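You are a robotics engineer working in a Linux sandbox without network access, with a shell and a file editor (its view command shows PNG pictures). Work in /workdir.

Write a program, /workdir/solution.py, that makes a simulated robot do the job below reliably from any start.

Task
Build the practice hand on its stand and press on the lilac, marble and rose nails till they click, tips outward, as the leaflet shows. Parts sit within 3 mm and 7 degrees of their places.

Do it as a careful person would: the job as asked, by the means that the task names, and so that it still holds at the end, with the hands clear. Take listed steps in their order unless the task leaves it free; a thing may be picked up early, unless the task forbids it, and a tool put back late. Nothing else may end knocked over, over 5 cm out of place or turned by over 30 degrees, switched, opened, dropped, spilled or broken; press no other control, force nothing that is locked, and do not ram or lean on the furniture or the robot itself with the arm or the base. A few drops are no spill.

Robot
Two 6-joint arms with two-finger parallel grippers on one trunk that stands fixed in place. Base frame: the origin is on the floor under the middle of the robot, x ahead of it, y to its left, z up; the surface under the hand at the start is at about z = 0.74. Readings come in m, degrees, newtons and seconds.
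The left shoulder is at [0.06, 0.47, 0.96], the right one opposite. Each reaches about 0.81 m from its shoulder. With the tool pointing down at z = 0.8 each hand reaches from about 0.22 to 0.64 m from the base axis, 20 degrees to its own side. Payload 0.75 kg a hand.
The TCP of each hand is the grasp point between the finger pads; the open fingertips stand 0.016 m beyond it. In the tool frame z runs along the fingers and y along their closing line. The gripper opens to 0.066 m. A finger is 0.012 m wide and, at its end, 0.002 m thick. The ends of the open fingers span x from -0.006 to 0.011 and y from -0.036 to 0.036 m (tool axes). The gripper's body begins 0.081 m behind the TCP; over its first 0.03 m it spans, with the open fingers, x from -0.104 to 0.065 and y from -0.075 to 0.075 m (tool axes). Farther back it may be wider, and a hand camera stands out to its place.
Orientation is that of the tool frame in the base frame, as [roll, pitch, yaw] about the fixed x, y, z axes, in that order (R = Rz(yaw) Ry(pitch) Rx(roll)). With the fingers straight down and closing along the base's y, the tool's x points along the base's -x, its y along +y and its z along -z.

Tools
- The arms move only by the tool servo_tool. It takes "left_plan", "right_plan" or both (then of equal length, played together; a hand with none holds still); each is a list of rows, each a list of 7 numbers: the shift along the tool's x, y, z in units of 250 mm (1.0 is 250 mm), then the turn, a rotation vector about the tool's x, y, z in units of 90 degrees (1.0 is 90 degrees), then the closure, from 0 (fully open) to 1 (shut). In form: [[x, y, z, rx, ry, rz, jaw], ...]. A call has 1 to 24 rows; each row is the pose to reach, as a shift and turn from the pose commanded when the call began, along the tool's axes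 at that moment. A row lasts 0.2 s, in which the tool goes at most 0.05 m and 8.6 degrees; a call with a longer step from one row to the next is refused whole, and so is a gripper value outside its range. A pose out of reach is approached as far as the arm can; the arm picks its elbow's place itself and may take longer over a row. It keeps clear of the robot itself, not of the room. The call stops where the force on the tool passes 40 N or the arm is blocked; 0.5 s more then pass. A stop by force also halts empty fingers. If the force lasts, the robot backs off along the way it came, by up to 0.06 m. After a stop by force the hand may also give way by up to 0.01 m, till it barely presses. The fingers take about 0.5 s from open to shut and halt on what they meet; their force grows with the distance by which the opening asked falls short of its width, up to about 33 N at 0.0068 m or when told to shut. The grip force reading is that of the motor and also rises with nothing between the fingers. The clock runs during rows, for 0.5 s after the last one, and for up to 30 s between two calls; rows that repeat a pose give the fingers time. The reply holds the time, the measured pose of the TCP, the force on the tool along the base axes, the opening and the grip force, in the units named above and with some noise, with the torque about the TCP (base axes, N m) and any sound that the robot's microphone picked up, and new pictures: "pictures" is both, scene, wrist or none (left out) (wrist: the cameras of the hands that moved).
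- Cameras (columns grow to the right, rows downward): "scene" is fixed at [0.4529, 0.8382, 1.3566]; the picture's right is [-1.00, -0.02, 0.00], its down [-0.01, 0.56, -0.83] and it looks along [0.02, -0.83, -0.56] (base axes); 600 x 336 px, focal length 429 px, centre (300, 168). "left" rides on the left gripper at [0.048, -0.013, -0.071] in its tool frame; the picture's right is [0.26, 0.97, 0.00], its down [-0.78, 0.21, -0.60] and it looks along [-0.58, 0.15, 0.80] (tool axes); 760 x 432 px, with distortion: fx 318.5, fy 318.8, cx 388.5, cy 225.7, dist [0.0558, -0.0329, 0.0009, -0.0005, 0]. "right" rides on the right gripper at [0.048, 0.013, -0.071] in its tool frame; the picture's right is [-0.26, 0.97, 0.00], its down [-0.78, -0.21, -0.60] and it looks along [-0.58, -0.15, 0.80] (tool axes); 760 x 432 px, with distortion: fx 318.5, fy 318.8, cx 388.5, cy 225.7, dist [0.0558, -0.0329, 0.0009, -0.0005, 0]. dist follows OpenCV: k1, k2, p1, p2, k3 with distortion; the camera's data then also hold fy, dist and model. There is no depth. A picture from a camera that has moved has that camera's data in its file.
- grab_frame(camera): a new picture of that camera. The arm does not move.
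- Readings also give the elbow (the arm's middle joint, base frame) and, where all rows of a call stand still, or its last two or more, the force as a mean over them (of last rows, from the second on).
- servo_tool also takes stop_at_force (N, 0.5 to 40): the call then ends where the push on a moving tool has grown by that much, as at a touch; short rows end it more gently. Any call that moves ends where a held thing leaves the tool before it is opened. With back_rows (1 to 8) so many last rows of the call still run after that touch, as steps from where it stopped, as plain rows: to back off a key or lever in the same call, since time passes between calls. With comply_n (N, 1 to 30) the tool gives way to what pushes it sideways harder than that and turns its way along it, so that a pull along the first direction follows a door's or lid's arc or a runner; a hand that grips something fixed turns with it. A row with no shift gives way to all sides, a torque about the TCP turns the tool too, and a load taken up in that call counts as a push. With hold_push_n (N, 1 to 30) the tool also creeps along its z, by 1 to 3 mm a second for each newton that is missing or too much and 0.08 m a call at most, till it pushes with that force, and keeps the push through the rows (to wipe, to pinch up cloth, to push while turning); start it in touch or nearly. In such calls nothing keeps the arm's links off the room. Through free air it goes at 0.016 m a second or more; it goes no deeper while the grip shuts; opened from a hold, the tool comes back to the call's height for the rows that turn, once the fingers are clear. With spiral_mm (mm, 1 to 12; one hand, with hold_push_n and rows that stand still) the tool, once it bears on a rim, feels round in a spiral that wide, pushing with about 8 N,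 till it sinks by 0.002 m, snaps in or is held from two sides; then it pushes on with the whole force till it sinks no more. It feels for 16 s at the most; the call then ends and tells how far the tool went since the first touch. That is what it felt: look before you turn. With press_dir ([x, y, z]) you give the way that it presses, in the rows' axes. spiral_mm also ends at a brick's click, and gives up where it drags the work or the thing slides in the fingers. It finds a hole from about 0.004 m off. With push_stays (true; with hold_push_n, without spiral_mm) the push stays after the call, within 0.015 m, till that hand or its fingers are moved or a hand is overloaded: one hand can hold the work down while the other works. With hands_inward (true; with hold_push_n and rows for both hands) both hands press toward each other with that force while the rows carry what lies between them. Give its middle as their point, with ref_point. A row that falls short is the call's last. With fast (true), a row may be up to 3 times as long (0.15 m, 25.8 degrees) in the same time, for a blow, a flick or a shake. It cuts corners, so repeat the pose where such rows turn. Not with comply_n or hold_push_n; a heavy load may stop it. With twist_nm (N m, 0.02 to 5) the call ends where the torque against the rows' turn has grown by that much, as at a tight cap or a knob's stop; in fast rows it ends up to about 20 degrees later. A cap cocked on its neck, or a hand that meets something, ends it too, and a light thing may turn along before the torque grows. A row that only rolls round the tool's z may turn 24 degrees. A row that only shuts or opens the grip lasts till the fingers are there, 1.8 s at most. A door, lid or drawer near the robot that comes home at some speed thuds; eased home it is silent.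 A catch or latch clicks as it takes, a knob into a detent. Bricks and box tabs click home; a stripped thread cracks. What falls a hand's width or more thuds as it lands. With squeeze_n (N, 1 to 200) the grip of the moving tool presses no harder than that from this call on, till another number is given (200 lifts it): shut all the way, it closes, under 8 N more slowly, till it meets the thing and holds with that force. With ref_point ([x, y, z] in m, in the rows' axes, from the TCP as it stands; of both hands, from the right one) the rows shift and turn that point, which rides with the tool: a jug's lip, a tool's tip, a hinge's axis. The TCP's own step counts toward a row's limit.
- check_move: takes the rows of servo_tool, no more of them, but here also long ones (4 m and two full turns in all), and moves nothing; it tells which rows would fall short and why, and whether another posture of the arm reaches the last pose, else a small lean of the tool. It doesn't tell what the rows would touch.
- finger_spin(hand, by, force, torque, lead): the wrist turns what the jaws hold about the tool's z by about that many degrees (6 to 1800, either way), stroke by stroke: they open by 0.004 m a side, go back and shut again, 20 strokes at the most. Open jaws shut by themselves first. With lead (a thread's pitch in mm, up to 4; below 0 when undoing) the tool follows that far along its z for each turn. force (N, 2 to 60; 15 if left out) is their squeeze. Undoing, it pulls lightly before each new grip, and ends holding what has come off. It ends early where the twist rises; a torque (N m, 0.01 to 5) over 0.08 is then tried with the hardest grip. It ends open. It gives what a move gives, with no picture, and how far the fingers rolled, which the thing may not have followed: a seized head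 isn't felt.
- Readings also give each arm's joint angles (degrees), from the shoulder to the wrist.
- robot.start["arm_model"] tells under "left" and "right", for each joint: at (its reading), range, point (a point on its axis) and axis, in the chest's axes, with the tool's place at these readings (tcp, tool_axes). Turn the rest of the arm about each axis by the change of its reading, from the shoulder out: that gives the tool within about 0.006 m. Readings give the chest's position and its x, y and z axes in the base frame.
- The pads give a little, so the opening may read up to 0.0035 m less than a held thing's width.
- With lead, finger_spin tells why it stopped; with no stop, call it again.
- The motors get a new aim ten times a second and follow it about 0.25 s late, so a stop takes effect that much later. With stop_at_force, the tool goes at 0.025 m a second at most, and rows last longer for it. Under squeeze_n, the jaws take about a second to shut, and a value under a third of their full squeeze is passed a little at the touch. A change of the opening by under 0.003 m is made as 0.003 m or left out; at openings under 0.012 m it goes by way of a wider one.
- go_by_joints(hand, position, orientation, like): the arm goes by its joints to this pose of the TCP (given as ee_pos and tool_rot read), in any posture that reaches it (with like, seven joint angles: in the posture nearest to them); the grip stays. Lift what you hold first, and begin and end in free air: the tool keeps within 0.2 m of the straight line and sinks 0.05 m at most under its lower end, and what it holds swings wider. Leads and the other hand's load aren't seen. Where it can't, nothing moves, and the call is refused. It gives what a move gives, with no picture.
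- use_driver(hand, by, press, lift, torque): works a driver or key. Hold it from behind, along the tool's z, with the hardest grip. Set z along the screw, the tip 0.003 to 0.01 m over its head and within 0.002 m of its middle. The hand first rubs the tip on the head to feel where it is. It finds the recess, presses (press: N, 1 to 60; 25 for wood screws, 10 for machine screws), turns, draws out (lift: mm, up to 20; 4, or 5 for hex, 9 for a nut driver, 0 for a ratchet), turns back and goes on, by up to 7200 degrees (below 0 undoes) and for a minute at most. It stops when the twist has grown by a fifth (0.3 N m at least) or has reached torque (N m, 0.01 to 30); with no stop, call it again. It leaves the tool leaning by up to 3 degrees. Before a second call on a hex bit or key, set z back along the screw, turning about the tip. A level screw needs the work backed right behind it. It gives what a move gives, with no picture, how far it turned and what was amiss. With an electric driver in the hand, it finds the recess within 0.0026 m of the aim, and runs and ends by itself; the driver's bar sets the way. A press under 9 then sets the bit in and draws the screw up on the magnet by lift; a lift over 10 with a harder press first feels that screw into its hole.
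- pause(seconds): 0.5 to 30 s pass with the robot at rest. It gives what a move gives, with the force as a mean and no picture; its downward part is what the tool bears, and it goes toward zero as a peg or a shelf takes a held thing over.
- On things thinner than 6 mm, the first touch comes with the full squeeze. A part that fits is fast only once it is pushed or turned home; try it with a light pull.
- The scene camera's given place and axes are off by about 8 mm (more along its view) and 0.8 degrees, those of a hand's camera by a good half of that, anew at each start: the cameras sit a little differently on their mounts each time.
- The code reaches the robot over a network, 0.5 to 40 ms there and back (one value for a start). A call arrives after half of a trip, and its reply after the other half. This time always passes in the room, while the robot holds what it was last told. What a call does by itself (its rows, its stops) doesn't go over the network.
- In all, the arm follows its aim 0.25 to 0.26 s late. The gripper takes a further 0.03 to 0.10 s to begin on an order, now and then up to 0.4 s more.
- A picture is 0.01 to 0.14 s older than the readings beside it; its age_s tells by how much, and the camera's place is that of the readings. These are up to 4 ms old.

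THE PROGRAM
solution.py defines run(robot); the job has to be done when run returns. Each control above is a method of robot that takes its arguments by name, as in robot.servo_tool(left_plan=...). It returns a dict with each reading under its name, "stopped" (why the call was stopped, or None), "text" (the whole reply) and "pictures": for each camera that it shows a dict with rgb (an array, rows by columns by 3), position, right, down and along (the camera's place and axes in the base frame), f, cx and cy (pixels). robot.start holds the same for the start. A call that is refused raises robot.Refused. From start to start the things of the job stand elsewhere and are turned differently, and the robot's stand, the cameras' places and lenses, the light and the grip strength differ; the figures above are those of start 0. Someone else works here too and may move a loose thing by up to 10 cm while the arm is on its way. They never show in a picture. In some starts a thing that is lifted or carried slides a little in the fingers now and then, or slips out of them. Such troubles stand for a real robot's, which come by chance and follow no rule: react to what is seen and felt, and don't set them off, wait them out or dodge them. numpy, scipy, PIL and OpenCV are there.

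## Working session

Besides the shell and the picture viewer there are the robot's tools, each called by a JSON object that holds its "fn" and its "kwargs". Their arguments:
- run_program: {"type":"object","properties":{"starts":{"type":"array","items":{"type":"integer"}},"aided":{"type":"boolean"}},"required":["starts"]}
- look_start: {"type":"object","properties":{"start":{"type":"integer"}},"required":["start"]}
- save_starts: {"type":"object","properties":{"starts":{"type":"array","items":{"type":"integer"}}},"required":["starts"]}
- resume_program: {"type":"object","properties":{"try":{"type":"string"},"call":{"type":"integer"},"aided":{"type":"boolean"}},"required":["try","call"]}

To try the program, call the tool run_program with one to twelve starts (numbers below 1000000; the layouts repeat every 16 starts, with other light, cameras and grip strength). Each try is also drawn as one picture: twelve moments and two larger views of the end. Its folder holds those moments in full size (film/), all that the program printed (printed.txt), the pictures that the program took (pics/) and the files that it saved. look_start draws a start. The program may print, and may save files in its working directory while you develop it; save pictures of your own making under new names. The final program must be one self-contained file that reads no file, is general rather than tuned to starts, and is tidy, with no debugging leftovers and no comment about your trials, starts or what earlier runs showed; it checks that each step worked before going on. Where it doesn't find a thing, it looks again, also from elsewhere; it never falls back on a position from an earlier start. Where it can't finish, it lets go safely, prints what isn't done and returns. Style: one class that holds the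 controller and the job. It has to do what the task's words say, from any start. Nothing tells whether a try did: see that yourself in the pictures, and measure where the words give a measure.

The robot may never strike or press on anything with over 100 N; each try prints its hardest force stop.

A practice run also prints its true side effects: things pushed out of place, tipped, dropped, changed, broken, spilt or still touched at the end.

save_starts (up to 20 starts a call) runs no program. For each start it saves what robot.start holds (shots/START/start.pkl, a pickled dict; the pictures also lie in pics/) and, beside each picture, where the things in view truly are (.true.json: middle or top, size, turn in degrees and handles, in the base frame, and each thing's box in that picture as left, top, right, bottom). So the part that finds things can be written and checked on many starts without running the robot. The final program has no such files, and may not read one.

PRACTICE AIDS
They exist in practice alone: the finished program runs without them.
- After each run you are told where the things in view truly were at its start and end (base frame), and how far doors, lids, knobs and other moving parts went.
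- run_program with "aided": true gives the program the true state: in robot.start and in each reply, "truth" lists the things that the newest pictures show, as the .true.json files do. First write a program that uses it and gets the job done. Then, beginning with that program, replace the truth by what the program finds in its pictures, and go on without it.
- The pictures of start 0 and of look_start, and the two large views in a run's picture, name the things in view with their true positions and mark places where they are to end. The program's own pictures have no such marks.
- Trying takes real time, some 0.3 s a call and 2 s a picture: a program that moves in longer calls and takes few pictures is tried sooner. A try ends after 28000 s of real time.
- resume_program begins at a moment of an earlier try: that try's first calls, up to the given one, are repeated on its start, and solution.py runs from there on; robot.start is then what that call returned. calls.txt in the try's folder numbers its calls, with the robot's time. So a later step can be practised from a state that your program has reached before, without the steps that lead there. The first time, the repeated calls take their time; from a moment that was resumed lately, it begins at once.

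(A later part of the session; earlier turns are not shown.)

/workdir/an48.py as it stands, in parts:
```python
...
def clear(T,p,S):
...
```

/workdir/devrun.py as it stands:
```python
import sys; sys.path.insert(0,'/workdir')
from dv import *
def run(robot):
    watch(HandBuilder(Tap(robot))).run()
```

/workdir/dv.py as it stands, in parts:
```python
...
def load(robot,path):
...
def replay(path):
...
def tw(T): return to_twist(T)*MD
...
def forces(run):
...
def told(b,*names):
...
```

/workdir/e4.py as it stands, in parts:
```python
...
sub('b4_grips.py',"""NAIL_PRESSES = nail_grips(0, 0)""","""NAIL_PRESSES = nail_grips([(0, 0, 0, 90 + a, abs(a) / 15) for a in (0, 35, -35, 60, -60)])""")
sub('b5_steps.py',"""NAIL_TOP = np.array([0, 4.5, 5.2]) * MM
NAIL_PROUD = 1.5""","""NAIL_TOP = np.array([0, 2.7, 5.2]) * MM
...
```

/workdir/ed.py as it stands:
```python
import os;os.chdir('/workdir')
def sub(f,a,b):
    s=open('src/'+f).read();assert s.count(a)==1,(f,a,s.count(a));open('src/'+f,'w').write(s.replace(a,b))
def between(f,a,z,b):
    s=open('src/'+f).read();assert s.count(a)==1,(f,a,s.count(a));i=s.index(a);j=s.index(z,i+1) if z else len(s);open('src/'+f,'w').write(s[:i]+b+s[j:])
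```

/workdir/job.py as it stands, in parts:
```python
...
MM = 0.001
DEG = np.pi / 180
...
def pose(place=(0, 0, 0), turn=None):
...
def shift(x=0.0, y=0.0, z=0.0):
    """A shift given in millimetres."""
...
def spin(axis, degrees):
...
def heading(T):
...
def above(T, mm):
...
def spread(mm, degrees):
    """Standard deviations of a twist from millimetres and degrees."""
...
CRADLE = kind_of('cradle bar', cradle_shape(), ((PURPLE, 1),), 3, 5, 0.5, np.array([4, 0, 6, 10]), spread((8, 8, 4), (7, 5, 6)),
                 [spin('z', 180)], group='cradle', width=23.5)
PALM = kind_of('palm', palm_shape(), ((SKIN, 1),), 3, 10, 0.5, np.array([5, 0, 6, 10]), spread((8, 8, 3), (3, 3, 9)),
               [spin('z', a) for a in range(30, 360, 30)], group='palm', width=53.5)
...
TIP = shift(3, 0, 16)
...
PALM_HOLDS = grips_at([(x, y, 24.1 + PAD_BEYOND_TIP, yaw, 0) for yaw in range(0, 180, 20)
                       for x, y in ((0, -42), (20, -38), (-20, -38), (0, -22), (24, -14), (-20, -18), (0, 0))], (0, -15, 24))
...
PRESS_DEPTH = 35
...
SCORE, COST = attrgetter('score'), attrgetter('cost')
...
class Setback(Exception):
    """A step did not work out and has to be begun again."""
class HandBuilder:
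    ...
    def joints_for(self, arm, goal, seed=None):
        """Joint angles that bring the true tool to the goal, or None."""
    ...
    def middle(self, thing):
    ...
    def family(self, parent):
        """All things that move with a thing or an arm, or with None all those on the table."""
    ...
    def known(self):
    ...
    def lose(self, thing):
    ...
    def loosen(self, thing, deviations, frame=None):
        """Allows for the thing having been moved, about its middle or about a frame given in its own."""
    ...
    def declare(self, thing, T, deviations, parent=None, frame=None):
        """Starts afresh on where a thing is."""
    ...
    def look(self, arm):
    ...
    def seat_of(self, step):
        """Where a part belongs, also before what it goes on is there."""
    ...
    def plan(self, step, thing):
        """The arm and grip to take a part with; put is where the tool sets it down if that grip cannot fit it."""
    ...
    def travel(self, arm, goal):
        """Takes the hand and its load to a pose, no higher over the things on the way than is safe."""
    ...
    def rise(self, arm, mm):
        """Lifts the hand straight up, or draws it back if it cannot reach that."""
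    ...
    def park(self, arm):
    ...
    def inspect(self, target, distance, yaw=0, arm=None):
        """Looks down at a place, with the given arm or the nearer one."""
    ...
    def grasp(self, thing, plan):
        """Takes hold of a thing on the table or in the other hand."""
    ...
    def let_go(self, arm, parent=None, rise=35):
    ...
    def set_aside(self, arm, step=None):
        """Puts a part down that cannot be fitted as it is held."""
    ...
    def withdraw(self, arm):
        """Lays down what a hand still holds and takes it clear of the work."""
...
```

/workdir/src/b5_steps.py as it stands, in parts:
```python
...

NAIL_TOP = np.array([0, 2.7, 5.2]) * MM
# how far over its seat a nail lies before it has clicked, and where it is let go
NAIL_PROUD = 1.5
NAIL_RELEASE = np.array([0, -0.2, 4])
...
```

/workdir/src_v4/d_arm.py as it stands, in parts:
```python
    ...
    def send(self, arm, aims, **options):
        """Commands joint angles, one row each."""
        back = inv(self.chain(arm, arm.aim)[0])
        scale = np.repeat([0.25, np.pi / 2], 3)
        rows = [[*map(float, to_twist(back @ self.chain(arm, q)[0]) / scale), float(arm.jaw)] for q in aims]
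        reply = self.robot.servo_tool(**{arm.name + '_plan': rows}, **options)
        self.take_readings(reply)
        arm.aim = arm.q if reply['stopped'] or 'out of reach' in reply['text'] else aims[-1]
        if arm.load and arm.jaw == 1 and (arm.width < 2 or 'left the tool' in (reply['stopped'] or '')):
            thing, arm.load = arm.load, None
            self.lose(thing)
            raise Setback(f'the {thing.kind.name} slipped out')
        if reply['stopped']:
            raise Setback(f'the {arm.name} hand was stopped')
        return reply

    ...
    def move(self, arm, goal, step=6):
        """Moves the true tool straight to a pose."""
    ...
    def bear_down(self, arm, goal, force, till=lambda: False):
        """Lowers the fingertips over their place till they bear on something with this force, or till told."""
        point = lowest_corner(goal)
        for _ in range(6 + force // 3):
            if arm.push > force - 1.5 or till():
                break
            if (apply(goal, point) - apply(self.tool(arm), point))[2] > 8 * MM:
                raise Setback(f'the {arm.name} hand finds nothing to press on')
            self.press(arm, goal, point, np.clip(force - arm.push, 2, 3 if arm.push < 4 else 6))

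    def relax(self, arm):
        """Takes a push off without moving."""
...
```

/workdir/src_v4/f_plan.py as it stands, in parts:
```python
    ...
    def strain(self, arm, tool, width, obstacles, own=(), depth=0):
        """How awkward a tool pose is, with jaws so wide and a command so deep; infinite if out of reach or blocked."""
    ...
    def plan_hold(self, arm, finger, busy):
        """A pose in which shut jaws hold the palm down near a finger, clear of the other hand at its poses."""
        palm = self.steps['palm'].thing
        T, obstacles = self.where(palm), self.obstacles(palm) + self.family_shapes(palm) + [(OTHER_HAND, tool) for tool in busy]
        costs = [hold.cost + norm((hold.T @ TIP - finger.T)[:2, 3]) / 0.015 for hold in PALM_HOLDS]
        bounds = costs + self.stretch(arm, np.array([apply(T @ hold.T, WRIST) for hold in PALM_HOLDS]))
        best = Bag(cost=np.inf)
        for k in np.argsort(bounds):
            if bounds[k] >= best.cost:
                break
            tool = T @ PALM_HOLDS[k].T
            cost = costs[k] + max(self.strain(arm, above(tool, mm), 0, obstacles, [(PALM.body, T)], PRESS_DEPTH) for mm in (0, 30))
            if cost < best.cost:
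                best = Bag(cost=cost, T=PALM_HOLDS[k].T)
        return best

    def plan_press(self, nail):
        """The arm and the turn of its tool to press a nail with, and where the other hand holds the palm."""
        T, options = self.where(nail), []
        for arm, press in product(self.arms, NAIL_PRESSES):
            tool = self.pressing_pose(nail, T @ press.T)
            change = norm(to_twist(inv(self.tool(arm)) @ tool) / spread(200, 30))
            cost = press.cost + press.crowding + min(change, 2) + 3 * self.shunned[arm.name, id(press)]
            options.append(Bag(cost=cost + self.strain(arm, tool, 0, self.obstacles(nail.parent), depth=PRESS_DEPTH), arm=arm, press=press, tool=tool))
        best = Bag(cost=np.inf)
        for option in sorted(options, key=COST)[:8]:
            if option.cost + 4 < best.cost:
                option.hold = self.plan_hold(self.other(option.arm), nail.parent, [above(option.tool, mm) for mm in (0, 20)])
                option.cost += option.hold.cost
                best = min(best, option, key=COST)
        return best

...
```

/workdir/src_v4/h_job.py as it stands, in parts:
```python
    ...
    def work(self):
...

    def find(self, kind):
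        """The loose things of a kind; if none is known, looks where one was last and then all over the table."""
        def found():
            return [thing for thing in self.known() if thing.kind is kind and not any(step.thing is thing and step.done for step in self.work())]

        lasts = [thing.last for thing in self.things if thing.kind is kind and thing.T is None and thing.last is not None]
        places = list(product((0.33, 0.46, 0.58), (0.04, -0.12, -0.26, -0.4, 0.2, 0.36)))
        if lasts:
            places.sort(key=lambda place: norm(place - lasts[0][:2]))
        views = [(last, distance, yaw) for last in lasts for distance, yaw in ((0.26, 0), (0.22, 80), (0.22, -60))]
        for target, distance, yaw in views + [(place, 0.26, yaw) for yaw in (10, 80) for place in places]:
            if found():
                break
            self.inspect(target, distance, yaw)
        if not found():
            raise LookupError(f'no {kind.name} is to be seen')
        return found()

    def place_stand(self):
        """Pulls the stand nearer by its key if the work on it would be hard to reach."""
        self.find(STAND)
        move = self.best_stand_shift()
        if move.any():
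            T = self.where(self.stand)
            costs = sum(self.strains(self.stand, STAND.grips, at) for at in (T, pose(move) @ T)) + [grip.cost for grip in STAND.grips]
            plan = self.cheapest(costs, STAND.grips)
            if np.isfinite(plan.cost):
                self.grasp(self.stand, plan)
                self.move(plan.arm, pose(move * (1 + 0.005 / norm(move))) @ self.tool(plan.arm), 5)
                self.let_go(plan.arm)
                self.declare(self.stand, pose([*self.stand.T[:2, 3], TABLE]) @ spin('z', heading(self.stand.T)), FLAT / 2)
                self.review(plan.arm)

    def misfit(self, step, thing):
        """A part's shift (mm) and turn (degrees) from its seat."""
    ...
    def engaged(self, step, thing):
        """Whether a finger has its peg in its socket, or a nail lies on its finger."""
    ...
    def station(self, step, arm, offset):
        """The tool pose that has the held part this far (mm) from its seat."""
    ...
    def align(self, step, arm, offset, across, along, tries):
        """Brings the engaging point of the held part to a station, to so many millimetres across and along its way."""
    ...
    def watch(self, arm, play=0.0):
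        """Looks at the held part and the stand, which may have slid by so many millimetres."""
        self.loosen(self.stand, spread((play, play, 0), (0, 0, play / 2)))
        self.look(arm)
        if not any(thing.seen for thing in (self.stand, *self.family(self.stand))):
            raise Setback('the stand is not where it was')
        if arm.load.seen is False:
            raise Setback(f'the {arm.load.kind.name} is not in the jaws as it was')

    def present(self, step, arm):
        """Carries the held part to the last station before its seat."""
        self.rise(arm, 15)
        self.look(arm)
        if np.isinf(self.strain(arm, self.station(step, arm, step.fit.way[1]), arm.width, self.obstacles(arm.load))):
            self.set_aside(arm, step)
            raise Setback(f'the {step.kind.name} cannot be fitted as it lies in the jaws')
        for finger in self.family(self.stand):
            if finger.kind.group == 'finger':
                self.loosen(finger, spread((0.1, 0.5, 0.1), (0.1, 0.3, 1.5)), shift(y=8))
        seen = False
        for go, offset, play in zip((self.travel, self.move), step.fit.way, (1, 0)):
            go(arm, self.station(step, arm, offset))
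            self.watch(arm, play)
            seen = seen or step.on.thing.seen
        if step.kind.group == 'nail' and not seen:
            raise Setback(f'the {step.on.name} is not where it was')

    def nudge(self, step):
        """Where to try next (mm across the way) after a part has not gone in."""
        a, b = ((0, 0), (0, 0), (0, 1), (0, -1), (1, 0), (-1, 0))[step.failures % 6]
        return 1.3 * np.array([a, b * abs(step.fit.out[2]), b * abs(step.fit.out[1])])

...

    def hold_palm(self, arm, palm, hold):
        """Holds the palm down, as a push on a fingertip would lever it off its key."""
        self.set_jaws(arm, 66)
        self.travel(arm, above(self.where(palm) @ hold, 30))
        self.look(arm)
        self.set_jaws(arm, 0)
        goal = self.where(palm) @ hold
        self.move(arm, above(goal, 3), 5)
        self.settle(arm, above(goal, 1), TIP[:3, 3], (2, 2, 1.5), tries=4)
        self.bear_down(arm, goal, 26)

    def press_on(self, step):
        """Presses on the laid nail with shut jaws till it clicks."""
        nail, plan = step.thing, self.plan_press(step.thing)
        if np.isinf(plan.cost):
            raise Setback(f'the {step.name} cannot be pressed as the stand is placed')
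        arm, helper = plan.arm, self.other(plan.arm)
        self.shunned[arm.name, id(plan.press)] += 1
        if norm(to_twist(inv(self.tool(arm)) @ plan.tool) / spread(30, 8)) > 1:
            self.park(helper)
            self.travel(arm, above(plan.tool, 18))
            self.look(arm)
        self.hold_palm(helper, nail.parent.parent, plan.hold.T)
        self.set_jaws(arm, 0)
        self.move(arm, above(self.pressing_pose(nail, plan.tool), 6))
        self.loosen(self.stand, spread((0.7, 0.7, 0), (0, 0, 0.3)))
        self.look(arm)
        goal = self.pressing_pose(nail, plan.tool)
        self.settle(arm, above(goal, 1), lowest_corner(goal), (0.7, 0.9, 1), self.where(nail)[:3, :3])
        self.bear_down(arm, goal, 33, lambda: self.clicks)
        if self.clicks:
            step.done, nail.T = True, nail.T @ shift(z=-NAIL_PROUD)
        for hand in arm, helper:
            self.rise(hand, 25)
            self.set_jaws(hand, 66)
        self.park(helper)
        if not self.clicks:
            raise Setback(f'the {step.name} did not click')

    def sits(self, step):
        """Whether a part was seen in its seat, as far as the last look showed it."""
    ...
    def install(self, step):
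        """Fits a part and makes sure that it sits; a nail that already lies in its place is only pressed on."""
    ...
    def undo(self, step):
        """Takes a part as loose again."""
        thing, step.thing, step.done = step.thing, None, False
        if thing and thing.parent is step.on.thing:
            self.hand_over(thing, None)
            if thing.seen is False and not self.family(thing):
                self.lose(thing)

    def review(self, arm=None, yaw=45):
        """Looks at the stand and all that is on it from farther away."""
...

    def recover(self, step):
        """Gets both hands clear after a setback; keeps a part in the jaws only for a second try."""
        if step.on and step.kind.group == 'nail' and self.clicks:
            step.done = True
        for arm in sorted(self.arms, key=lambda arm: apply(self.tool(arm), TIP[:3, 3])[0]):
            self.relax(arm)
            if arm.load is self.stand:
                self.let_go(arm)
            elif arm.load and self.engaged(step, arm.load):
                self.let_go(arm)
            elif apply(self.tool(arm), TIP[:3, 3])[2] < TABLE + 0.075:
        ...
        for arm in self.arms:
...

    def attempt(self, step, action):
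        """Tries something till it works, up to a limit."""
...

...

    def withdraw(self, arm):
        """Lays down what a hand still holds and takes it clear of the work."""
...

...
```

```bash
cd /workdir && cat > e5.py <<'E'
from ed import *
# planning speed
sub('f_plan.py',"""            if bounds[k] >= best.cost:
                break
            tool = T @ PALM_HOLDS[k].T
            cost = costs[k] + max(self.strain(arm, above(tool, mm), 0, obstacles, [(PALM.body, T)], PRESS_DEPTH) for mm in (0, 30))
            if cost < best.cost:""","""            if bounds[k] >= best.cost - 1:
                break
            cost = 0
            for mm in (0, 30):
                if cost < best.cost:
                    tool = above(T @ PALM_HOLDS[k].T, mm)
                    cost = max(cost, costs[k] + self.strain(arm, tool, 0, obstacles, [(PALM.body, T)], PRESS_DEPTH))
            if cost < best.cost:""")
sub('f_plan.py',"""        for option in sorted(options, key=COST)[:8]:
            if option.cost + 4 < best.cost:""","""        for option in sorted(options, key=COST)[:20]:
            if option.cost + 6 < best.cost:""")
sub('d_arm.py',"""        reply = self.robot.servo_tool(**{arm.name + '_plan': rows}, **options)
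""","""        try:
            reply = self.robot.servo_tool(**{arm.name + '_plan': rows}, **options)
        except self.robot.Refused as refusal:
            raise Setback(f'a move was refused: {refusal}') from refusal
""")
sub('d_arm.py',"np.clip(force - arm.push, 2, 3 if arm.push < 4 else 6))","np.clip(0.7 * (force - arm.push), 2, 3 if arm.push < 4 else 6))")
between('h_job.py',"    def find(self, kind):","    def place_stand","""    def find(self, kind):
        \"\"\"The loose things of a kind; looks for a lost one where it was last, and if none is known all over the table.\"\"\"
        def found():
            return [thing for thing in self.known() if thing.kind is kind and not any(step.thing is thing and step.done for step in self.work())]

        def lost():
            return [thing.last for thing in self.things if thing.kind is kind and thing.T is None and thing.last is not None]

        places = list(product((0.33, 0.46, 0.58), (0.04, -0.12, -0.26, -0.4, 0.2, 0.36)))
        for last in lost():
            places.sort(key=lambda place: norm(place - last[:2]))
            for distance, yaw in (0.26, 0), (0.22, 80), (0.22, -60):
                if lost():
                    self.inspect(last, distance, yaw)
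        for yaw, place in product((10, 80), places):
            if not found():
                self.inspect(place, 0.26, yaw)
        if not found():
            raise LookupError(f'no {kind.name} is to be seen')
        return found()

""")
between('h_job.py',"    def nudge(self, step):","    def hold_palm","""    def gap(self, step, thing):
        \"\"\"How far (mm) a part still has to go along its way.\"\"\"
        off = self.misfit(step, thing)
        return (off[:3] + np.cross(off[3:] * DEG, step.fit.point)) @ step.fit.out

    def enter(self, step, arm):
        \"\"\"Feels the held part into the mouth of its seat.\"\"\"
        out, depth = step.fit.out, step.fit.depth
        for a, b in ((0, 0), (0, 0), (0, 1), (1, 0)) if step.failures % 2 == 0 else ((0, 0), (0, 0), (0, -1), (-1, 0)):
            aside = 1.1 * np.array([a, b * abs(out[2]), b * abs(out[1])])
            aside[2] += self.align(step, arm, out * (depth + 2) + aside, 0.5, 1, 10) * (1 - out[2])
            self.move(arm, self.station(step, arm, out * (depth - 2.5) + aside), 3)
            self.align(step, arm, out * (depth - 2.5) + aside, 0.6, 2, 3)
            self.move(arm, self.station(step, arm, out * (depth - 8)), 3)
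            self.watch(arm, 2.5)
            if self.gap(step, arm.load) < depth - 4.2:
                return
            self.move(arm, self.station(step, arm, out * (depth + 2)), 3)
            self.watch(arm, 0.5)
        self.move(arm, self.station(step, arm, step.fit.way[1]))
        raise Setback(f'the {step.name} did not go in')

    def slide_in(self, step, arm):
        \"\"\"Slides the held cradle bar, palm or finger into its seat.\"\"\"
        if not self.engaged(step, arm.load):
            self.present(step, arm)
            self.enter(step, arm)
        for _ in range(3):
            self.move(arm, self.station(step, arm, -step.fit.out), 3)
            if step.kind is CRADLE:
                self.bear_down(arm, self.station(step, arm, (0, 0, 0)), 10)
                self.relax(arm)
            self.watch(arm, 1.5)
            if self.gap(step, arm.load) < 1:
                break
        self.let_go(arm, step.on.thing)
        self.loosen(step.thing, spread(1, 2))

    def lay_on(self, step, arm):
        \"\"\"Lays the held nail on its finger; it is let go only right over the middle, as it would glance off elsewhere.\"\"\"
        nail, finger = arm.load, step.on.thing
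        if self.engaged(step, nail):
            self.rise(arm, 7)
            self.watch(arm, 0.7)
        else:
            self.present(step, arm)
        for round_ in range(6):
            self.align(step, arm, NAIL_RELEASE, np.array([0.45, 0.75, 0]), 1, 8)
            self.loosen(finger, FINGER_PLAY / 2, shift(y=8))
            self.watch(arm)
            off = self.misfit(step, nail) - np.r_[NAIL_RELEASE, 0, 0, 0]
            if (finger.seen or round_ > 1) and np.all(np.abs(off) < np.array([0.6, 0.9, 2, 4, 4, 2.5]) * (1 + round_ / 12)):
                break
        else:
            raise Setback(f'the {step.name} does not come to hang over its finger')
        self.let_go(arm, finger, 15)
        flat = shift(*nail.T[:2, 3] / MM, step.seat[2, 3] / MM + NAIL_PROUD) @ spin('z', heading(nail.T))
        self.declare(nail, flat, spread((1, 1, 0.3), (1, 1, 3)), finger)

""")
sub('h_job.py',"self.loosen(finger, spread((0.1, 0.5, 0.1), (0.1, 0.3, 1.5)), shift(y=8))","self.loosen(finger, FINGER_PLAY, shift(y=8))")
sub('b5_steps.py',"NAIL_TOP =","FINGER_PLAY = spread((0.1, 0.5, 0.1), (0.1, 0.3, 1.5))\nNAIL_TOP =")
sub('h_job.py',"""        self.bear_down(arm, goal, 33, lambda: self.clicks)""","""        self.move(arm, above(goal, -2), 3)
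        self.bear_down(arm, goal, 36, lambda: self.clicks)""")
sub('h_job.py',"""                self.set_aside(arm, step)
        self.review()
""","""                self.set_aside(arm, step)
        self.audit()
""")
between('h_job.py',"    def attempt(self, step, action):","    def withdraw","""    def next_step(self):
        return next((step for step in self.work() if not step.done), None)

    def attempt(self, step, action):
        \"\"\"Tries something till it works or another step has become due, up to a limit.\"\"\"
        due, troubled = self.next_step(), False
        self.shunned.clear()
        while step.failures < 12:
            try:
                if troubled:
                    self.recover(step)
                if self.next_step() is due:
                    action()
                return
            except Setback as trouble:
                print(f'{step.name}: {trouble}')
                step.failures += 1
                troubled = True
        raise LookupError(f'the {step.name} could not be put in place')

    def check(self):
        \"\"\"Looks the finished hand over with each camera; a finger that has crept out has to be fitted again.\"\"\"
        fingers = [step for step in self.work() if step.kind.group == 'finger']
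        for step in fingers:
            self.loosen(step.thing, spread((0.3, 2.5, 0.3), 0.5))
        for arm in self.arms:
            self.audit(arm, 20)
        for step in fingers:
            if step.done and step.on.done and not self.sits(step):
                self.undo(step)

    def build(self):
        for _ in range(3):
            while step := self.next_step():
                self.attempt(step, lambda: self.install(step))
            self.attempt(self.steps['stand'], self.check)
            if not self.next_step():
                break

""")
sub('h_job.py',"""    def recover(self, step):""","""    def audit(self, arm=None, yaw=45):
        \"\"\"Reviews the work; a fitted part that three looks from different sides miss has left its seat.\"\"\"
        missed = [step for step in self.work() if step.done]
        for turn in (0, -50, 45):
            if missed or not turn:
                self.review(arm, yaw + turn)
                missed = [step for step in missed if not step.thing.seen and (turn or step.thing.seen is False and step.thing.shown > 0.4)]
        for step in missed[::-1]:
            if not (step.kind.group == 'nail' and any(step.on is other for other in missed)):
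                self.undo(step)

    def recover(self, step):""")
sub('h_job.py',"""            if thing.seen is False and not self.family(thing):
                self.lose(thing)""","""            if thing.seen is False:
                self.lose(thing)""")
E
python3 e5.py && ./build.sh && python3 -c "import job" && python3 --version
```

```text
Python 3.13.15
```

```bash
cd /workdir && grep -n "== middle nail failures 0" runs/041_start51/log.txt runs/041_start58/log.txt | cut -c1-80; python3 -c "
import pickle
for s in (51,58): print(pickle.load(open('runs/041_start%d/middle_nail.ck'%s,'rb'))[0])"; grep -h "left the tool" runs/041_*/log.txt | cut -c1-200
cat > solution.py <<'E'
import sys; sys.path.insert(0,'/workdir')
from dv import *
def run(robot):
    b=load(robot,'041_start51/middle_nail')
    for st in b.work()[7:]:
        b.now=st
        try:
            things=[t for t in b.known() if t.kind is st.kind and b.middle(t)[2]>.755 and t.parent is None]
            t,p=min(((t,b.plan(st,t)) for t in things),key=lambda o:o[1].cost)
            b.grasp(t,p);arm=p.arm;home=above(b.tool(arm),15);b.rise(arm,15)
            far=above(b.station(b.steps['middle nail'],arm,(0,-2,22)),0)
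            if b.joints_for(arm,far) is None: far=pose((0,.15,.03))@home
            for k in range(14):
                b.travel(arm,(far,home)[k%2]);h=t.T.copy();b.look(arm);d=tw(inv(t.T)@h)
                if np.abs(d).max()>1.5: print(st.name,'carry',k,'slid',d,t.hit,arm.width)
            print(st.name,'no slip');b.move(arm,above(home,-14));b.let_go(arm)
        except Setback as e:
            print(st.name,'carry',k,e,b.robot.n,'tip',(b.tool(arm)@TIP)[:3,3]*1e3,b.reply['text'].splitlines()[-3:][0][:150])
            if t.T is None:
                b.inspect(t.last,.26,0);print('  ',told(b,t.kind.name.split()[0]),'found',t.T is not None and b.middle(t)*1e3)
    for a in b.arms: b.park(a)
E
```

```text
runs/041_start51/log.txt:155: 332  951s == middle nail failures 0
runs/041_start58/log.txt:151: 342  976s == middle nail failures 0
332
342
  43  167s    >> stopped in row 19 (left hand): the held thing left the tool; the commanded pose is now the measured one
 635 1849s    >> stopped in row 4 (left hand): the held thing left the tool; the commanded pose is now the measured one
  79  267s    >> stopped in row 16 (left hand): the held thing left the tool; the commanded pose is now the measured one
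 471 1260s    >> stopped in row 5 (left hand): the held thing left the tool; the commanded pose is now the measured one
```

{"fn": "resume_program", "kwargs": {"try": "041_start51", "call": 332, "aided": true}}

```text
start 51: the program ran to its end; ended at 1144 s after 195 calls; force stops 0; side effects: none; picture: runs/051_start51/film.png
truly, at the start (base frame, m): hand stand middle [0.476, 0.068, 0.759], turned -87.0 degrees; purple cradle bar middle [0.286, 0.204, 0.754], turned 105.0 degrees; practice palm middle [0.493, 0.277, 0.758], turned -16.0 degrees; long practice finger middle [0.432, -0.09, 0.754], turned -90.0 degrees; practice thumb middle [0.446, -0.13, 0.755], turned -90.0 degrees; medium practice finger middle [0.437, -0.17, 0.754], turned -90.0 degrees; short practice finger middle [0.449, -0.211, 0.754], turned 77.0 degrees; medium practice finger middle [0.433, -0.299, 0.749], turned -53.0 degrees; marble nail middle [0.322, -0.09, 0.76], turned -90.0 degrees; lilac nail middle [0.322, -0.13, 0.76], turned -90.0 degrees; rose nail middle [0.322, -0.17, 0.76], turned -90.0 degrees; marble nail middle [0.322, -0.21, 0.76], turned -90.0 degrees; lilac nail middle [0.322, -0.25, 0.76], turned -90.0 degrees; finger board middle [0.395, -0.17, 0.749], turned -90.0 degrees; palm board middle [0.41, 0.275, 0.743], turned -90.0 degrees
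truly, at the end (base frame, m): hand stand middle [0.477, 0.068, 0.759], turned -87.0 degrees; purple cradle bar middle [0.41, 0.074, 0.76], turned -86.0 degrees; practice palm middle [0.504, 0.074, 0.776], turned -87.0 degrees; long practice finger middle [0.407, 0.06, 0.775], turned -81.0 degrees; practice thumb middle [0.477, 0.017, 0.775], turned -35.0 degrees; medium practice finger middle [0.41, 0.089, 0.775], turned -94.0 degrees; short practice finger middle [0.423, 0.114, 0.775], turned -108.0 degrees; medium practice finger middle [0.42, 0.034, 0.775], turned -67.0 degrees; marble nail middle [0.351, -0.088, 0.748], turned -139.0 degrees; lilac nail middle [0.324, -0.127, 0.76], turned -90.0 degrees; rose nail middle [0.323, -0.168, 0.76], turned -90.0 degrees; marble nail middle [0.322, -0.21, 0.76], turned -90.0 degrees; lilac nail middle [0.322, -0.25, 0.76], turned -90.0 degrees; palm board middle [0.41, 0.275, 0.743], turned -90.0 degrees; finger board middle [0.395, -0.17, 0.749], turned -90.0 degrees
middle nail no slip
ring nail carry 13 the jaws did not close on the marble nail as they should 389 tip [ 308.6 -360.5  935.5] left joints allow a turn about the tool's z of: [160.0, -90.0]
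index nail no slip
little nail no slip
thumb nail no slip
```

```bash
cd /workdir && cat > solution.py <<'E'
import sys; sys.path.insert(0,'/workdir')
from dv import *
def run(robot):
    b=load(robot,'041_start60/middle_nail')
    b.build()
    for a in b.arms: b.withdraw(a)
    print([s.name for s in b.work() if not s.done])
E
```

```text
(no output)
```

{"fn": "resume_program", "kwargs": {"try": "041_start60", "call": 324, "aided": true}}

```text
start 60: the program ran to its end; ended at 1514 s after 423 calls; force stops 0; side effects: none; picture: runs/052_start60/film.png
truly, at the start (base frame, m): hand stand middle [0.522, 0.018, 0.759], turned 86.0 degrees; purple cradle bar middle [0.352, 0.161, 0.756], turned 8.0 degrees; practice palm middle [0.508, 0.237, 0.758], turned -86.0 degrees; long practice finger middle [0.411, -0.179, 0.754], turned -1.0 degrees; practice thumb middle [0.541, -0.145, 0.755], turned -123.0 degrees; medium practice finger middle [0.487, -0.22, 0.754], turned -90.0 degrees; short practice finger middle [0.495, -0.26, 0.754], turned -90.0 degrees; medium practice finger middle [0.442, -0.357, 0.748], turned 71.0 degrees; marble nail middle [0.372, -0.14, 0.76], turned -90.0 degrees; lilac nail middle [0.372, -0.18, 0.76], turned -90.0 degrees; rose nail middle [0.372, -0.22, 0.76], turned -90.0 degrees; marble nail middle [0.372, -0.26, 0.76], turned -90.0 degrees; lilac nail middle [0.372, -0.3, 0.76], turned -90.0 degrees; palm board middle [0.441, 0.219, 0.743], turned -87.0 degrees; finger board middle [0.445, -0.22, 0.749], turned -90.0 degrees
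truly, at the end (base frame, m): hand stand middle [0.382, -0.008, 0.759], turned 87.0 degrees; purple cradle bar middle [0.447, -0.022, 0.76], turned 86.0 degrees; practice palm middle [0.354, -0.011, 0.776], turned 86.0 degrees; long practice finger middle [0.452, -0.008, 0.775], turned 92.0 degrees; practice thumb middle [0.388, 0.044, 0.775], turned 138.0 degrees; medium practice finger middle [0.445, -0.037, 0.775], turned 78.0 degrees; short practice finger middle [0.429, -0.06, 0.775], turned 64.0 degrees; medium practice finger middle [0.442, 0.02, 0.775], turned 107.0 degrees; marble nail middle [0.486, -0.045, 0.78], turned 81.0 degrees; lilac nail middle [0.46, -0.075, 0.781], turned 65.0 degrees; rose nail middle [0.409, 0.068, 0.78], turned 139.0 degrees; marble nail middle [0.499, -0.006, 0.78], turned 94.0 degrees; lilac nail middle [0.482, 0.032, 0.78], turned 105.0 degrees; palm board middle [0.441, 0.219, 0.743], turned -87.0 degrees; finger board middle [0.445, -0.22, 0.749], turned -90.0 degrees
little nail: the little nail does not sit in its place
little finger: the short finger is not in the jaws as it was
[]
```

```bash
cd /workdir && python3 lg.py 052 0 2000 mid | grep -v "width\|present\|hold_palm" | cut -c1-120 | sed -n '1,16p;/== little nail/,$p' | head -90; python3 an69.py 052 | sed 's/  */ /g'
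```

```text
##### 052_start60
 324    0s == middle nail failures 0
 324    3s grasp marble nail right cost 13 lean 32 at [ 369.2 -261.8  758. ]
 328   14s   look r
 330   17s   look r
 339   27s   look r
 343   43s   look r | off [-0.5 -2.2 25.8  0.2 -0.3  0.6]
 345   47s   look r | off [ 0.8 -2.4 11.  -0.1 -0.5  0.2]
 349   55s   aligned  | off [ 0.2 -1.1  4.3  1.2 -0.9 -0.3]
 350   57s   look r | off [ 1.6 -0.9  4.3  1.1 -0.8  0.7]
 353   65s   aligned  | off [-0.4 -0.5  3.4  0.9 -0.4  0.3]
 354   67s   look r | off [ 0.4 -0.6  3.3  0.4 -0.4  0.8]
 354   67s let_go
 358   72s   look r | off [ 0.4 -0.8  1.6 -0.2  0.   0.8]
 358   72s press_on
 360   90s   look r | off [ 0.5 -0.8  1.6 -0.2  0.   0.7]
 522  524s == little nail failures 0
 522  525s grasp lilac nail right cost 9 lean 8 at [ 368.7 -181.3  757.9]
 526  534s   look r
 528  537s   look r
 539  552s   look r
 542  566s   look r | off [-0.3 -1.  21.   0.2 -0.1  0.1]
 544  570s   look r | off [ 0.3 -1.8 14.3 -0.  -0.3 -0.2]
 552  589s   aligned  | off [ 0.1 -0.4  5.5  0.1 -0.2  0.1]
 553  590s   look r | off [ 0.9 -0.1  5.7 -1.6 -0.4  1. ]
 556  599s   aligned  | off [ 0.5 -0.5  4.7 -0.6 -0.2 -1. ]
 557  601s   look r | off [ 0.4 -0.9  4.7 -1.4 -0.3 -1.1]
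 557  601s   aligned  | off [ 0.4 -0.9  4.7 -1.4 -0.3 -1.1]
 558  605s   look r | off [ 0.6 -1.4  5.1 -1.9 -0.4 -1. ]
 559  609s   aligned  | off [ 0.2 -1.1  5.1 -1.9 -0.4 -0.1]
 560  612s   look r | off [ 0.3 -1.2  5.4 -2.2 -0.4 -0.1]
 560  612s let_go
 564  617s   look r | off [ 0.6 -3.6  1.4 -0.   0.  -1.6]
 564  617s review
 567  623s   look r | off [ 0.6 -3.5  1.4 -0.   0.  -1.7]
 567  623s   !! in install the little nail does not sit in its place
 567  623s recover
 567  623s review
 569  626s   look r | off [ 0.8 -3.3  1.4 -0.   0.2 -1.8]
 569  626s == little nail failures 1
 569  627s grasp lilac nail right cost 11 lean 16 at [463.2 -78.1 780.9]
 571  632s   look r
 573  635s   look r
 582  647s   look r | off [ 1.2 -0.7 10.3 -0.   0.3 -1.6]
 585  656s   aligned  | off [ 0.2 -0.8  3.  -0.1  0.8 -0.6]
 586  658s   look r | off [ 0.2 -0.8  3.3 -0.3  0.9 -0.5]
 586  658s let_go
 590  663s   look r | off [ 0.2 -0.8  1.5  0.1 -0.  -0.9]
 590  663s press_on
 592  671s   look r | off [ 0.2 -0.7  1.5 -0.1  0.  -0.8]
 596  678s   look l | off [ 0.2 -1.8  1.6 -0.2 -0.1 -1.5]
 610  719s   look r | off [-0.  -1.2  1.8 -0.2  0.  -1.9]
 615  744s    >> heard: snap
 624  770s == DONE little nail [ 0.  -1.1  0.3 -0.1 -0.  -1.4]
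 624  770s == thumb nail failures 0
 624  773s grasp rose nail right cost 13 lean 24 at [ 369.1 -221.4  757.9]
 627  781s   look r
 629  784s   look r
 637  793s   look r
 641  811s   look r | off [ 1.7  0.2 20.3 -0.1 -0.3  0.5]
 643  815s   look r | off [ 1.3 -2.9 11.7 -0.9 -0.1  0.2]
 645  821s   aligned  | off [-0.3  0.3  5.  -0.1  0.2 -0.1]
 646  823s   look r | off [ 0.3  0.1  4.9 -0.8  0.3  0.4]
 646  823s let_go
 650  829s   look r | off [ 0.1 -0.5  1.5 -0.1  0.   1. ]
 650  829s press_on
 656  851s   look l | off [ 0.1 -0.6  1.6 -0.2  0.1  1.3]
 659  860s   look r | off [ 0.1 -0.7  1.7 -0.1  0.1  1.4]
 672  900s   look l | off [ 0.1 -0.7  1.7  0.   0.1  1.5]
 679  931s    >> heard: snap
 687  954s == DONE thumb nail [ 0.1 -0.7  0.2  0.   0.1  1.4]
 687  954s == check
 687  954s review
 690  960s   look l | off [-0.  -0.7  0.3 -0.   0.1  1.4]
 690  960s review
 694  970s   look r | off [-0.  -0.6  0.2 -0.   0.1  1.5]
 694  970s     cradle bar [-0.8 -0.3 -0.2 -1.4  0.1 -0.9]
 694  970s     palm [-0.5 -0.6  0.1 -0.2  0.4  0.1]
 694  970s     middle finger [-0.3 -0.8 -0.8  0.1 -0.4 -1.7]
 694  970s     index finger [-0.2 -1.  -0.9 -0.   0.2 -0.9]
 694  970s     ring finger [-0.3 -0.5 -0.8 -0.  -0.8 -1.9]
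 694  970s     little finger False
 694  970s     thumb [ 0.6 -0.8 -1.  -0.5  0.  -1.9]
 694  970s     middle nail [ 0.2 -0.5  0.6  0.6 -0.3  2.2]
 694  970s     ring nail [ 0.1 -0.2  0.8  0.9 -0.3  2.4]
 694  970s     index nail [ 0.1 -0.5  1.   0.8  0.3 -1.6]
 694  970s     little nail [-3.6 -4.  -0.   0.5 -0.  -3.1]
 694  970s     thumb nail [-0.  -0.6  0.2 -0.   0.1  1.5]
 694  970s == little finger failures 0
 694  973s grasp short finger right cost 0 lean 8 at [411.7 -54.9 775.2]
60 mid r CLICK F 16>20 tip [-1.4 3.5 0.4] lean 19 cam tip side F [ 3.8 -5.5] nail [ 0.4 -0.8 1.6 -0.2 0.7]
60 rin r CLICK F 15>22 tip [-1.8 1.8 1.1] lean -18 cam root side F [0.5 4.4] nail [0.4 0.4 1.5 0. 0. ]
60 ind l CLICK F 18>26 tip [2.2 1.2 0.6] lean -19 cam tip side F [0.6 0.5] nail [ 0. -0.3 1.8 -0.2 -0.3]
60 lit r CLICK F 12>18 tip [-1.3 2.6 0.5] lean -25 cam tip side F [ 5.6 -2.1] nail [-0. -1.2 1.8 -0.2 -1.9]
60 thu l CLICK F 12>20 tip [0.9 1.6 1.1] lean -31 cam tip side F [0.1 0.5] nail [ 0.1 -0.7 1.7 0. 1.5]
```

```bash
cd /workdir && python3 lg.py 052 590 800 all | sed -n '/== check/,$p' | cut -c1-230 | grep -v "^ 694.*\]$" | head -40; grep -rl "truly" runs/052_start60 | head; python3 lg.py 052 595 625 all | grep "press r\|look r" | sed 's/look.*shor/shor/' | cut -c1-150
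```

```text
 687  954s == check
 687  954s review
 690  960s   look l stan:0.87/0.5 crad:0.66/0.5 palm:0.82/0.6 long:0.85/0.6 marb:0.88/0.8 medi:0.83/0.6 marb:0.89/0.9 medi:0.85/0.6 lila:0.78/0.9 shor:0.74/0.7 lila:0.83/0.8 thum:0.82/0.6 rose:0.82/0.8  | off [-0.  -0.7  0.3 -0.  
 690  960s review
 694  970s     little finger False
 694  970s == little finger failures 0
 697  980s   look r stan:0.82/0.5 crad:0.64/0.4 palm:0.76/0.7 long:0.76/0.6 marb:0.83/1.0 medi:0.76/0.6 marb:0.85/0.9 medi:0.79/0.3 lila:0.81/0.8 thum:0.77/0.5 shor:0.60/0.6 lila:0.72/0.9
 699  985s   look r stan:0.83/0.3 crad:0.60/0.4 palm:0.75/0.4 long:0.80/0.4 marb:0.78/1.0 medi:0.74/0.5 marb:0.83/1.0 medi:0.67/0.2 lila:0.82/0.7 thum:0.72/0.3 shor:0.65/0.6 lila:0.78/0.9
 709  998s   width 13.7 [ 0.   0.1 -1.3 -0.9 -0.  -0. ]
 711 1006s   look r stan:0.85/0.3 crad:0.55/0.3 long:0.78/0.4 marb:0.79/0.8 medi:0.80/0.4 marb:0.84/0.9 medi:0.75/0.3 lila:0.75/0.9 shor:0.33/0.2 lila:0.73/0.8  | off [-0.9 -0.8 -1.2 -0.5 -0.2 -0.3]
 711 1006s   !! in slide_in the short finger is not in the jaws as it was
 711 1006s recover
 711 1006s let_go
 714 1012s review
 716 1017s   look r stan:0.80/0.5 crad:0.50/0.5 palm:0.78/0.6 long:0.85/0.6 marb:0.81/0.8 medi:0.82/0.6 marb:0.79/0.8 medi:0.82/0.6 lila:0.79/0.8 thum:0.81/0.5 rose:0.86/0.8 shor:0.83/0.5  | off [-0.5 -0.4 -1.4  0.1 -0.6  0.2]
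 716 1017s == little finger failures 1
 716 1019s grasp short finger right cost 0 lean 8 at [408.7 -53.9 775.3]
 718 1025s   look r stan:0.82/0.5 crad:0.68/0.4 palm:0.76/0.7 long:0.80/0.7 marb:0.83/1.0 medi:0.80/0.6 marb:0.84/0.9 medi:0.73/0.4 lila:0.73/1.0 thum:0.80/0.5 shor:0.63/0.6 lila:0.70/0.9
 720 1030s   look r stan:0.83/0.3 crad:0.61/0.4 palm:0.74/0.4 long:0.81/0.4 marb:0.80/1.0 medi:0.74/0.6 marb:0.84/0.9 medi:0.74/0.2 lila:0.77/1.0 thum:0.69/0.3 shor:0.62/0.5 lila:0.75/0.9
 731 1044s   width 13.7 [ 0.  -0.1 -1.2 -0.   0.  -0. ]
 733 1052s   look r stan:0.85/0.3 crad:0.58/0.3 long:0.83/0.4 marb:0.80/0.8 medi:0.80/0.4 marb:0.84/1.0 medi:0.78/0.3 lila:0.73/0.9 shor:0.41/0.2 lila:0.72/0.8  | off [ 0.4 -0.3 -0.4  0.2  0.3 -1.4]
 733 1052s let_go
 737 1061s   look r stan:0.85/0.4 crad:0.66/0.4 palm:0.75/0.7 long:0.79/0.5 marb:0.80/1.0 medi:0.79/0.6 marb:0.84/1.0 medi:0.76/0.3 lila:0.72/1.0 shor:0.65/0.5 lila:0.75/0.8 thum:0.67/0.4  | off [ 0.3 -0.5 -1.4 -1.5  0.2 -1.5]
 737 1061s == DONE little finger [ 0.1 -0.5 -0.1  0.  -0.  -1.2]
 737 1061s == check
 737 1061s review
 742 1074s   look l stan:0.86/0.5 crad:0.75/0.4 palm:0.83/0.5 long:0.82/0.7 marb:0.88/0.8 medi:0.83/0.6 marb:0.89/0.8 medi:0.84/0.6 lila:0.79/0.8 shor:0.81/0.5 lila:0.78/0.7 thum:0.84/0.6 rose:0.83/0.8  | off [-0.3  0.6 -0.3  0.2 
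 742 1074s review
 746 1084s   look r stan:0.87/0.6 crad:0.65/0.4 palm:0.79/0.5 long:0.84/0.6 marb:0.88/0.7 medi:0.86/0.6 marb:0.87/0.8 medi:0.85/0.6 lila:0.83/0.7 shor:0.80/0.5 lila:0.78/0.8 thum:0.76/0.3  | off [-0.6  0.9 -0.2  0.7  0.3 -1.2]
 746 1084s     cradle bar [-0.4 -0.5 -0.5 -1.4  0.3 -1.1]
 746 1084s     palm [-0.1 -0.9  0.1 -0.1  0.2 -0.1]
 746 1084s     middle finger [-0.1 -0.6 -0.7 -0.1 -0.8 -1.7]
 746 1084s     index finger [ 0.1 -0.5 -0.6  0.   0.4 -0.4]
 746 1084s     ring finger [-0.3 -0.4 -0.4  0.5 -0.2 -1.5]
 746 1084s     little finger [-0.6  0.9 -0.2  0.7  0.3 -1.2]
 746 1084s     thumb [ 0.4 -0.9 -1.  -0.2 -0.3 -0.6]
 746 1084s     middle nail [ 0.3 -0.9 -0.   1.1  0.6  2.5]
 746 1084s     ring nail [ 0.  -0.3  0.7  1.3  0.3  2.9]
 746 1084s     index nail [-0.1 -0.5  0.7  1.  -0.3 -1. ]
 746 1084s     little nail [-0.1 -0.3  0.9  0.1 -1.1  0.8]
 610  719s   shor:0.69/0.5 lila:0.84/0.7  | off [-0.  -1.2  1.8 -0.2  0.  -1.9]
 613  733s   press r [-0.7 -0.  -2.4] [3.2 2.6 4.5]
 614  738s   press r [ 0.1 -0.6 -3.3] [ 4.4  4.1 11.5]
 615  744s   press r [-0.5 -1.3 -4.7] [-0.5  2.6 18.1]
```

```bash
cd /workdir && python3 - <<'E'
from dv import *
b,v=replay('runs/052_start60/s0553.pkl');st=b.steps['little nail'];S=b.seat_of(st)
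for f in forces('052'):
    if 544<=f.n<=562 or 583<=f.n<=586: print(f.n,f.who[-3:-1],np.array(f.f),'nail',tw(inv(S)@f.tool@b.right.load.T),'q',np.round(f.q/DEG))
E
python3 zoom.py 2>&1 | head -3; sed -n 1,12p zoom.py | cut -c1-200
```

```text
544 ['watch', 'look'] [-4.1 -2.9  0.1] nail [ 0.3 -1.7 14.  -0.1 -0.3 -0.2] q [  41.   55.   49.   12.   79. -116.]
545 ['align', 'settle'] [-7.1 -5.2 -0.8] nail [-0.7 -0.5  2.3  0.3  0.2  0.1] q [  41.   56.   49.   12.   79. -117.]
546 ['align', 'settle'] [ 7.7  5.9 -0.5] nail [-0.1 -1.1  2.6  0.1  0.   0.1] q [  41.   56.   49.   12.   78. -117.]
547 ['align', 'settle'] [ 5.2  4.2 -1. ] nail [-0.9 -0.2  1.8  0.3  0.2 -0.4] q [  41.   56.   49.   12.   78. -116.]
548 ['align', 'settle'] [ 0.1  0.3 -0.7] nail [ 0.6 -0.8  6.4  0.1 -0.3  0.3] q [  41.   56.   49.   12.   78. -117.]
549 ['align', 'settle'] [-5.8 -5.4 -1.4] nail [-0.9 -0.4  4.4  0.1  0.1 -0.2] q [  41.   56.   50.   12.   78. -116.]
550 ['align', 'settle'] [-5.8 -6.2 -0.1] nail [ 0.2  0.8  6.   0.4 -0.2  0.6] q [  41.   56.   49.   12.   78. -117.]
551 ['align', 'settle'] [ 4.   2.2 -0.9] nail [-0.  -0.8  5.7 -0.  -0.2  0.8] q [  41.   56.   50.   12.   78. -117.]
552 ['align', 'settle'] [ 7.3  5.8 -0.1] nail [ 0.1 -0.4  5.5  0.1 -0.2  0.1] q [  41.   56.   50.   12.   78. -117.]
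553 ['watch', 'look'] [5.6 5.5 0.1] nail [-0.1 -0.4  5.4  0.1 -0.1  0.1] q [  41.   56.   50.   12.   78. -117.]
554 ['align', 'settle'] [-5.6 -5.1 -2.4] nail [-1.5  0.4  2.9  0.3  0.5 -1.4] q [  41.   56.   49.   12.   79. -115.]
555 ['align', 'settle'] [ 2.4  3.3 -0.4] nail [ 0.3  0.2  3.6  1.4 -0.5 -0.8] q [  40.   56.   49.   14.   78. -116.]
556 ['align', 'settle'] [-3.5 -2.6 -0.1] nail [-0.6 -0.8  4.5  1.1 -0.  -1.9] q [  40.   56.   49.   13.   79. -115.]
557 ['watch', 'look'] [-3.9 -2.8 -0.7] nail [-0.4 -0.9  4.6  1.1 -0.1 -1.9] q [  40.   56.   49.   13.   79. -115.]
558 ['watch', 'look'] [-2.6 -2.5 -0.3] nail [-0.4 -1.2  4.6  1.2 -0.1 -2. ] q [  40.   56.   49.   13.   79. -115.]
559 ['align', 'settle'] [-6.1 -6.1 -0.3] nail [-0.9 -1.   4.7  1.2 -0.1 -1.1] q [  40.   56.   49.   13.   79. -116.]
560 ['watch', 'look'] [-6.7 -5.3 -0.5] nail [-0.9 -1.   4.6  1.2 -0.1 -1.1] q [  40.   56.   49.   13.   79. -116.]
561 ['lay_on', 'let_go'] [0.8 1.6 0.7] nail [-0.5 -1.2  5.1  1.2 -0.2 -1.1] q [  40.   56.   49.   13.   79. -116.]
562 ['rise', 'move'] [ 8.4  7.5 -1.2] nail [-1.9 -1.3 15.7  1.2  0.1 -1.3] q [  40.   55.   49.   13.   80. -116.]
583 ['align', 'settle'] [ 2.3  2.9 -1.4] nail [ -1.9  -4.8   7.7 -26.8   2.1  -1. ] q [ 50.  51.  62. -16.  67. -96.]
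584 ['align', 'settle'] [ 6.1  6.4 -1.5] nail [  0.5  -4.3   6.8 -26.7   1.3  -1.4] q [ 50.  51.  62. -15.  66. -96.]
585 ['align', 'settle'] [ 2.8  2.9 -1.1] nail [  0.1  -5.6   7.4 -27.    1.3  -1.9] q [ 50.  51.  62. -16.  66. -95.]
586 ['watch', 'look'] [ 1.5  2.9 -1.9] nail [  0.1  -5.6   7.6 -27.    1.3  -1.9] q [ 50.  51.  62. -16.  66. -95.]
Traceback (most recent call last):
  File "/workdir/zoom.py", line 3, in <module>
    name=sys.argv[1].replace('_',' ');sc=float(sys.argv[2]);h=int(sys.argv[3]);ims=[]
from dv import *
# zoom.py name scale half cols RUN:n ... : crops about a step's thing (after observing)
name=sys.argv[1].replace('_',' ');sc=float(sys.argv[2]);h=int(sys.argv[3]);ims=[]
for a in sys.argv[5:]:
    if a=='raw': continue
    run,ns=a.split(':')
    for n in ns.split(','):
        b,v=replay(glob.glob('/workdir/runs/%s*/s%04d.pkl'%(run,int(n)))[0]);st=b.steps[name]
        cam=b.trace_camera(v.arm)[0];c=project(v,apply(inv(cam),b.seat_of(st)[:3,3]))
        if v.arm.load: b.follow_load(v)
        b.observe(v);print(run,n,hits(b))
        if 'raw' in sys.argv:
```

```bash
cd /workdir && cat > e6.py <<'E'
from ed import *
sub('h_job.py',"np.array([0.6, 0.9, 2, 4, 4, 2.5])","np.array([0.6, 0.85, 1.4, 4, 4, 2.5])")
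sub('h_job.py',"        if arm.load.seen is False:\n            raise","        if arm.load.seen is False and arm.load.shown > 0.27:\n            raise")
sub('h_job.py',"if step.done and step.on.done and not self.sits(step):","if step.done and step.on.done and (not self.sits(step) or self.gap(step, step.thing) > 2):")
E
python3 e6.py && ./build.sh && cp -r src src_v5 && cp devrun.py solution.py
```

```text
(no output)
```

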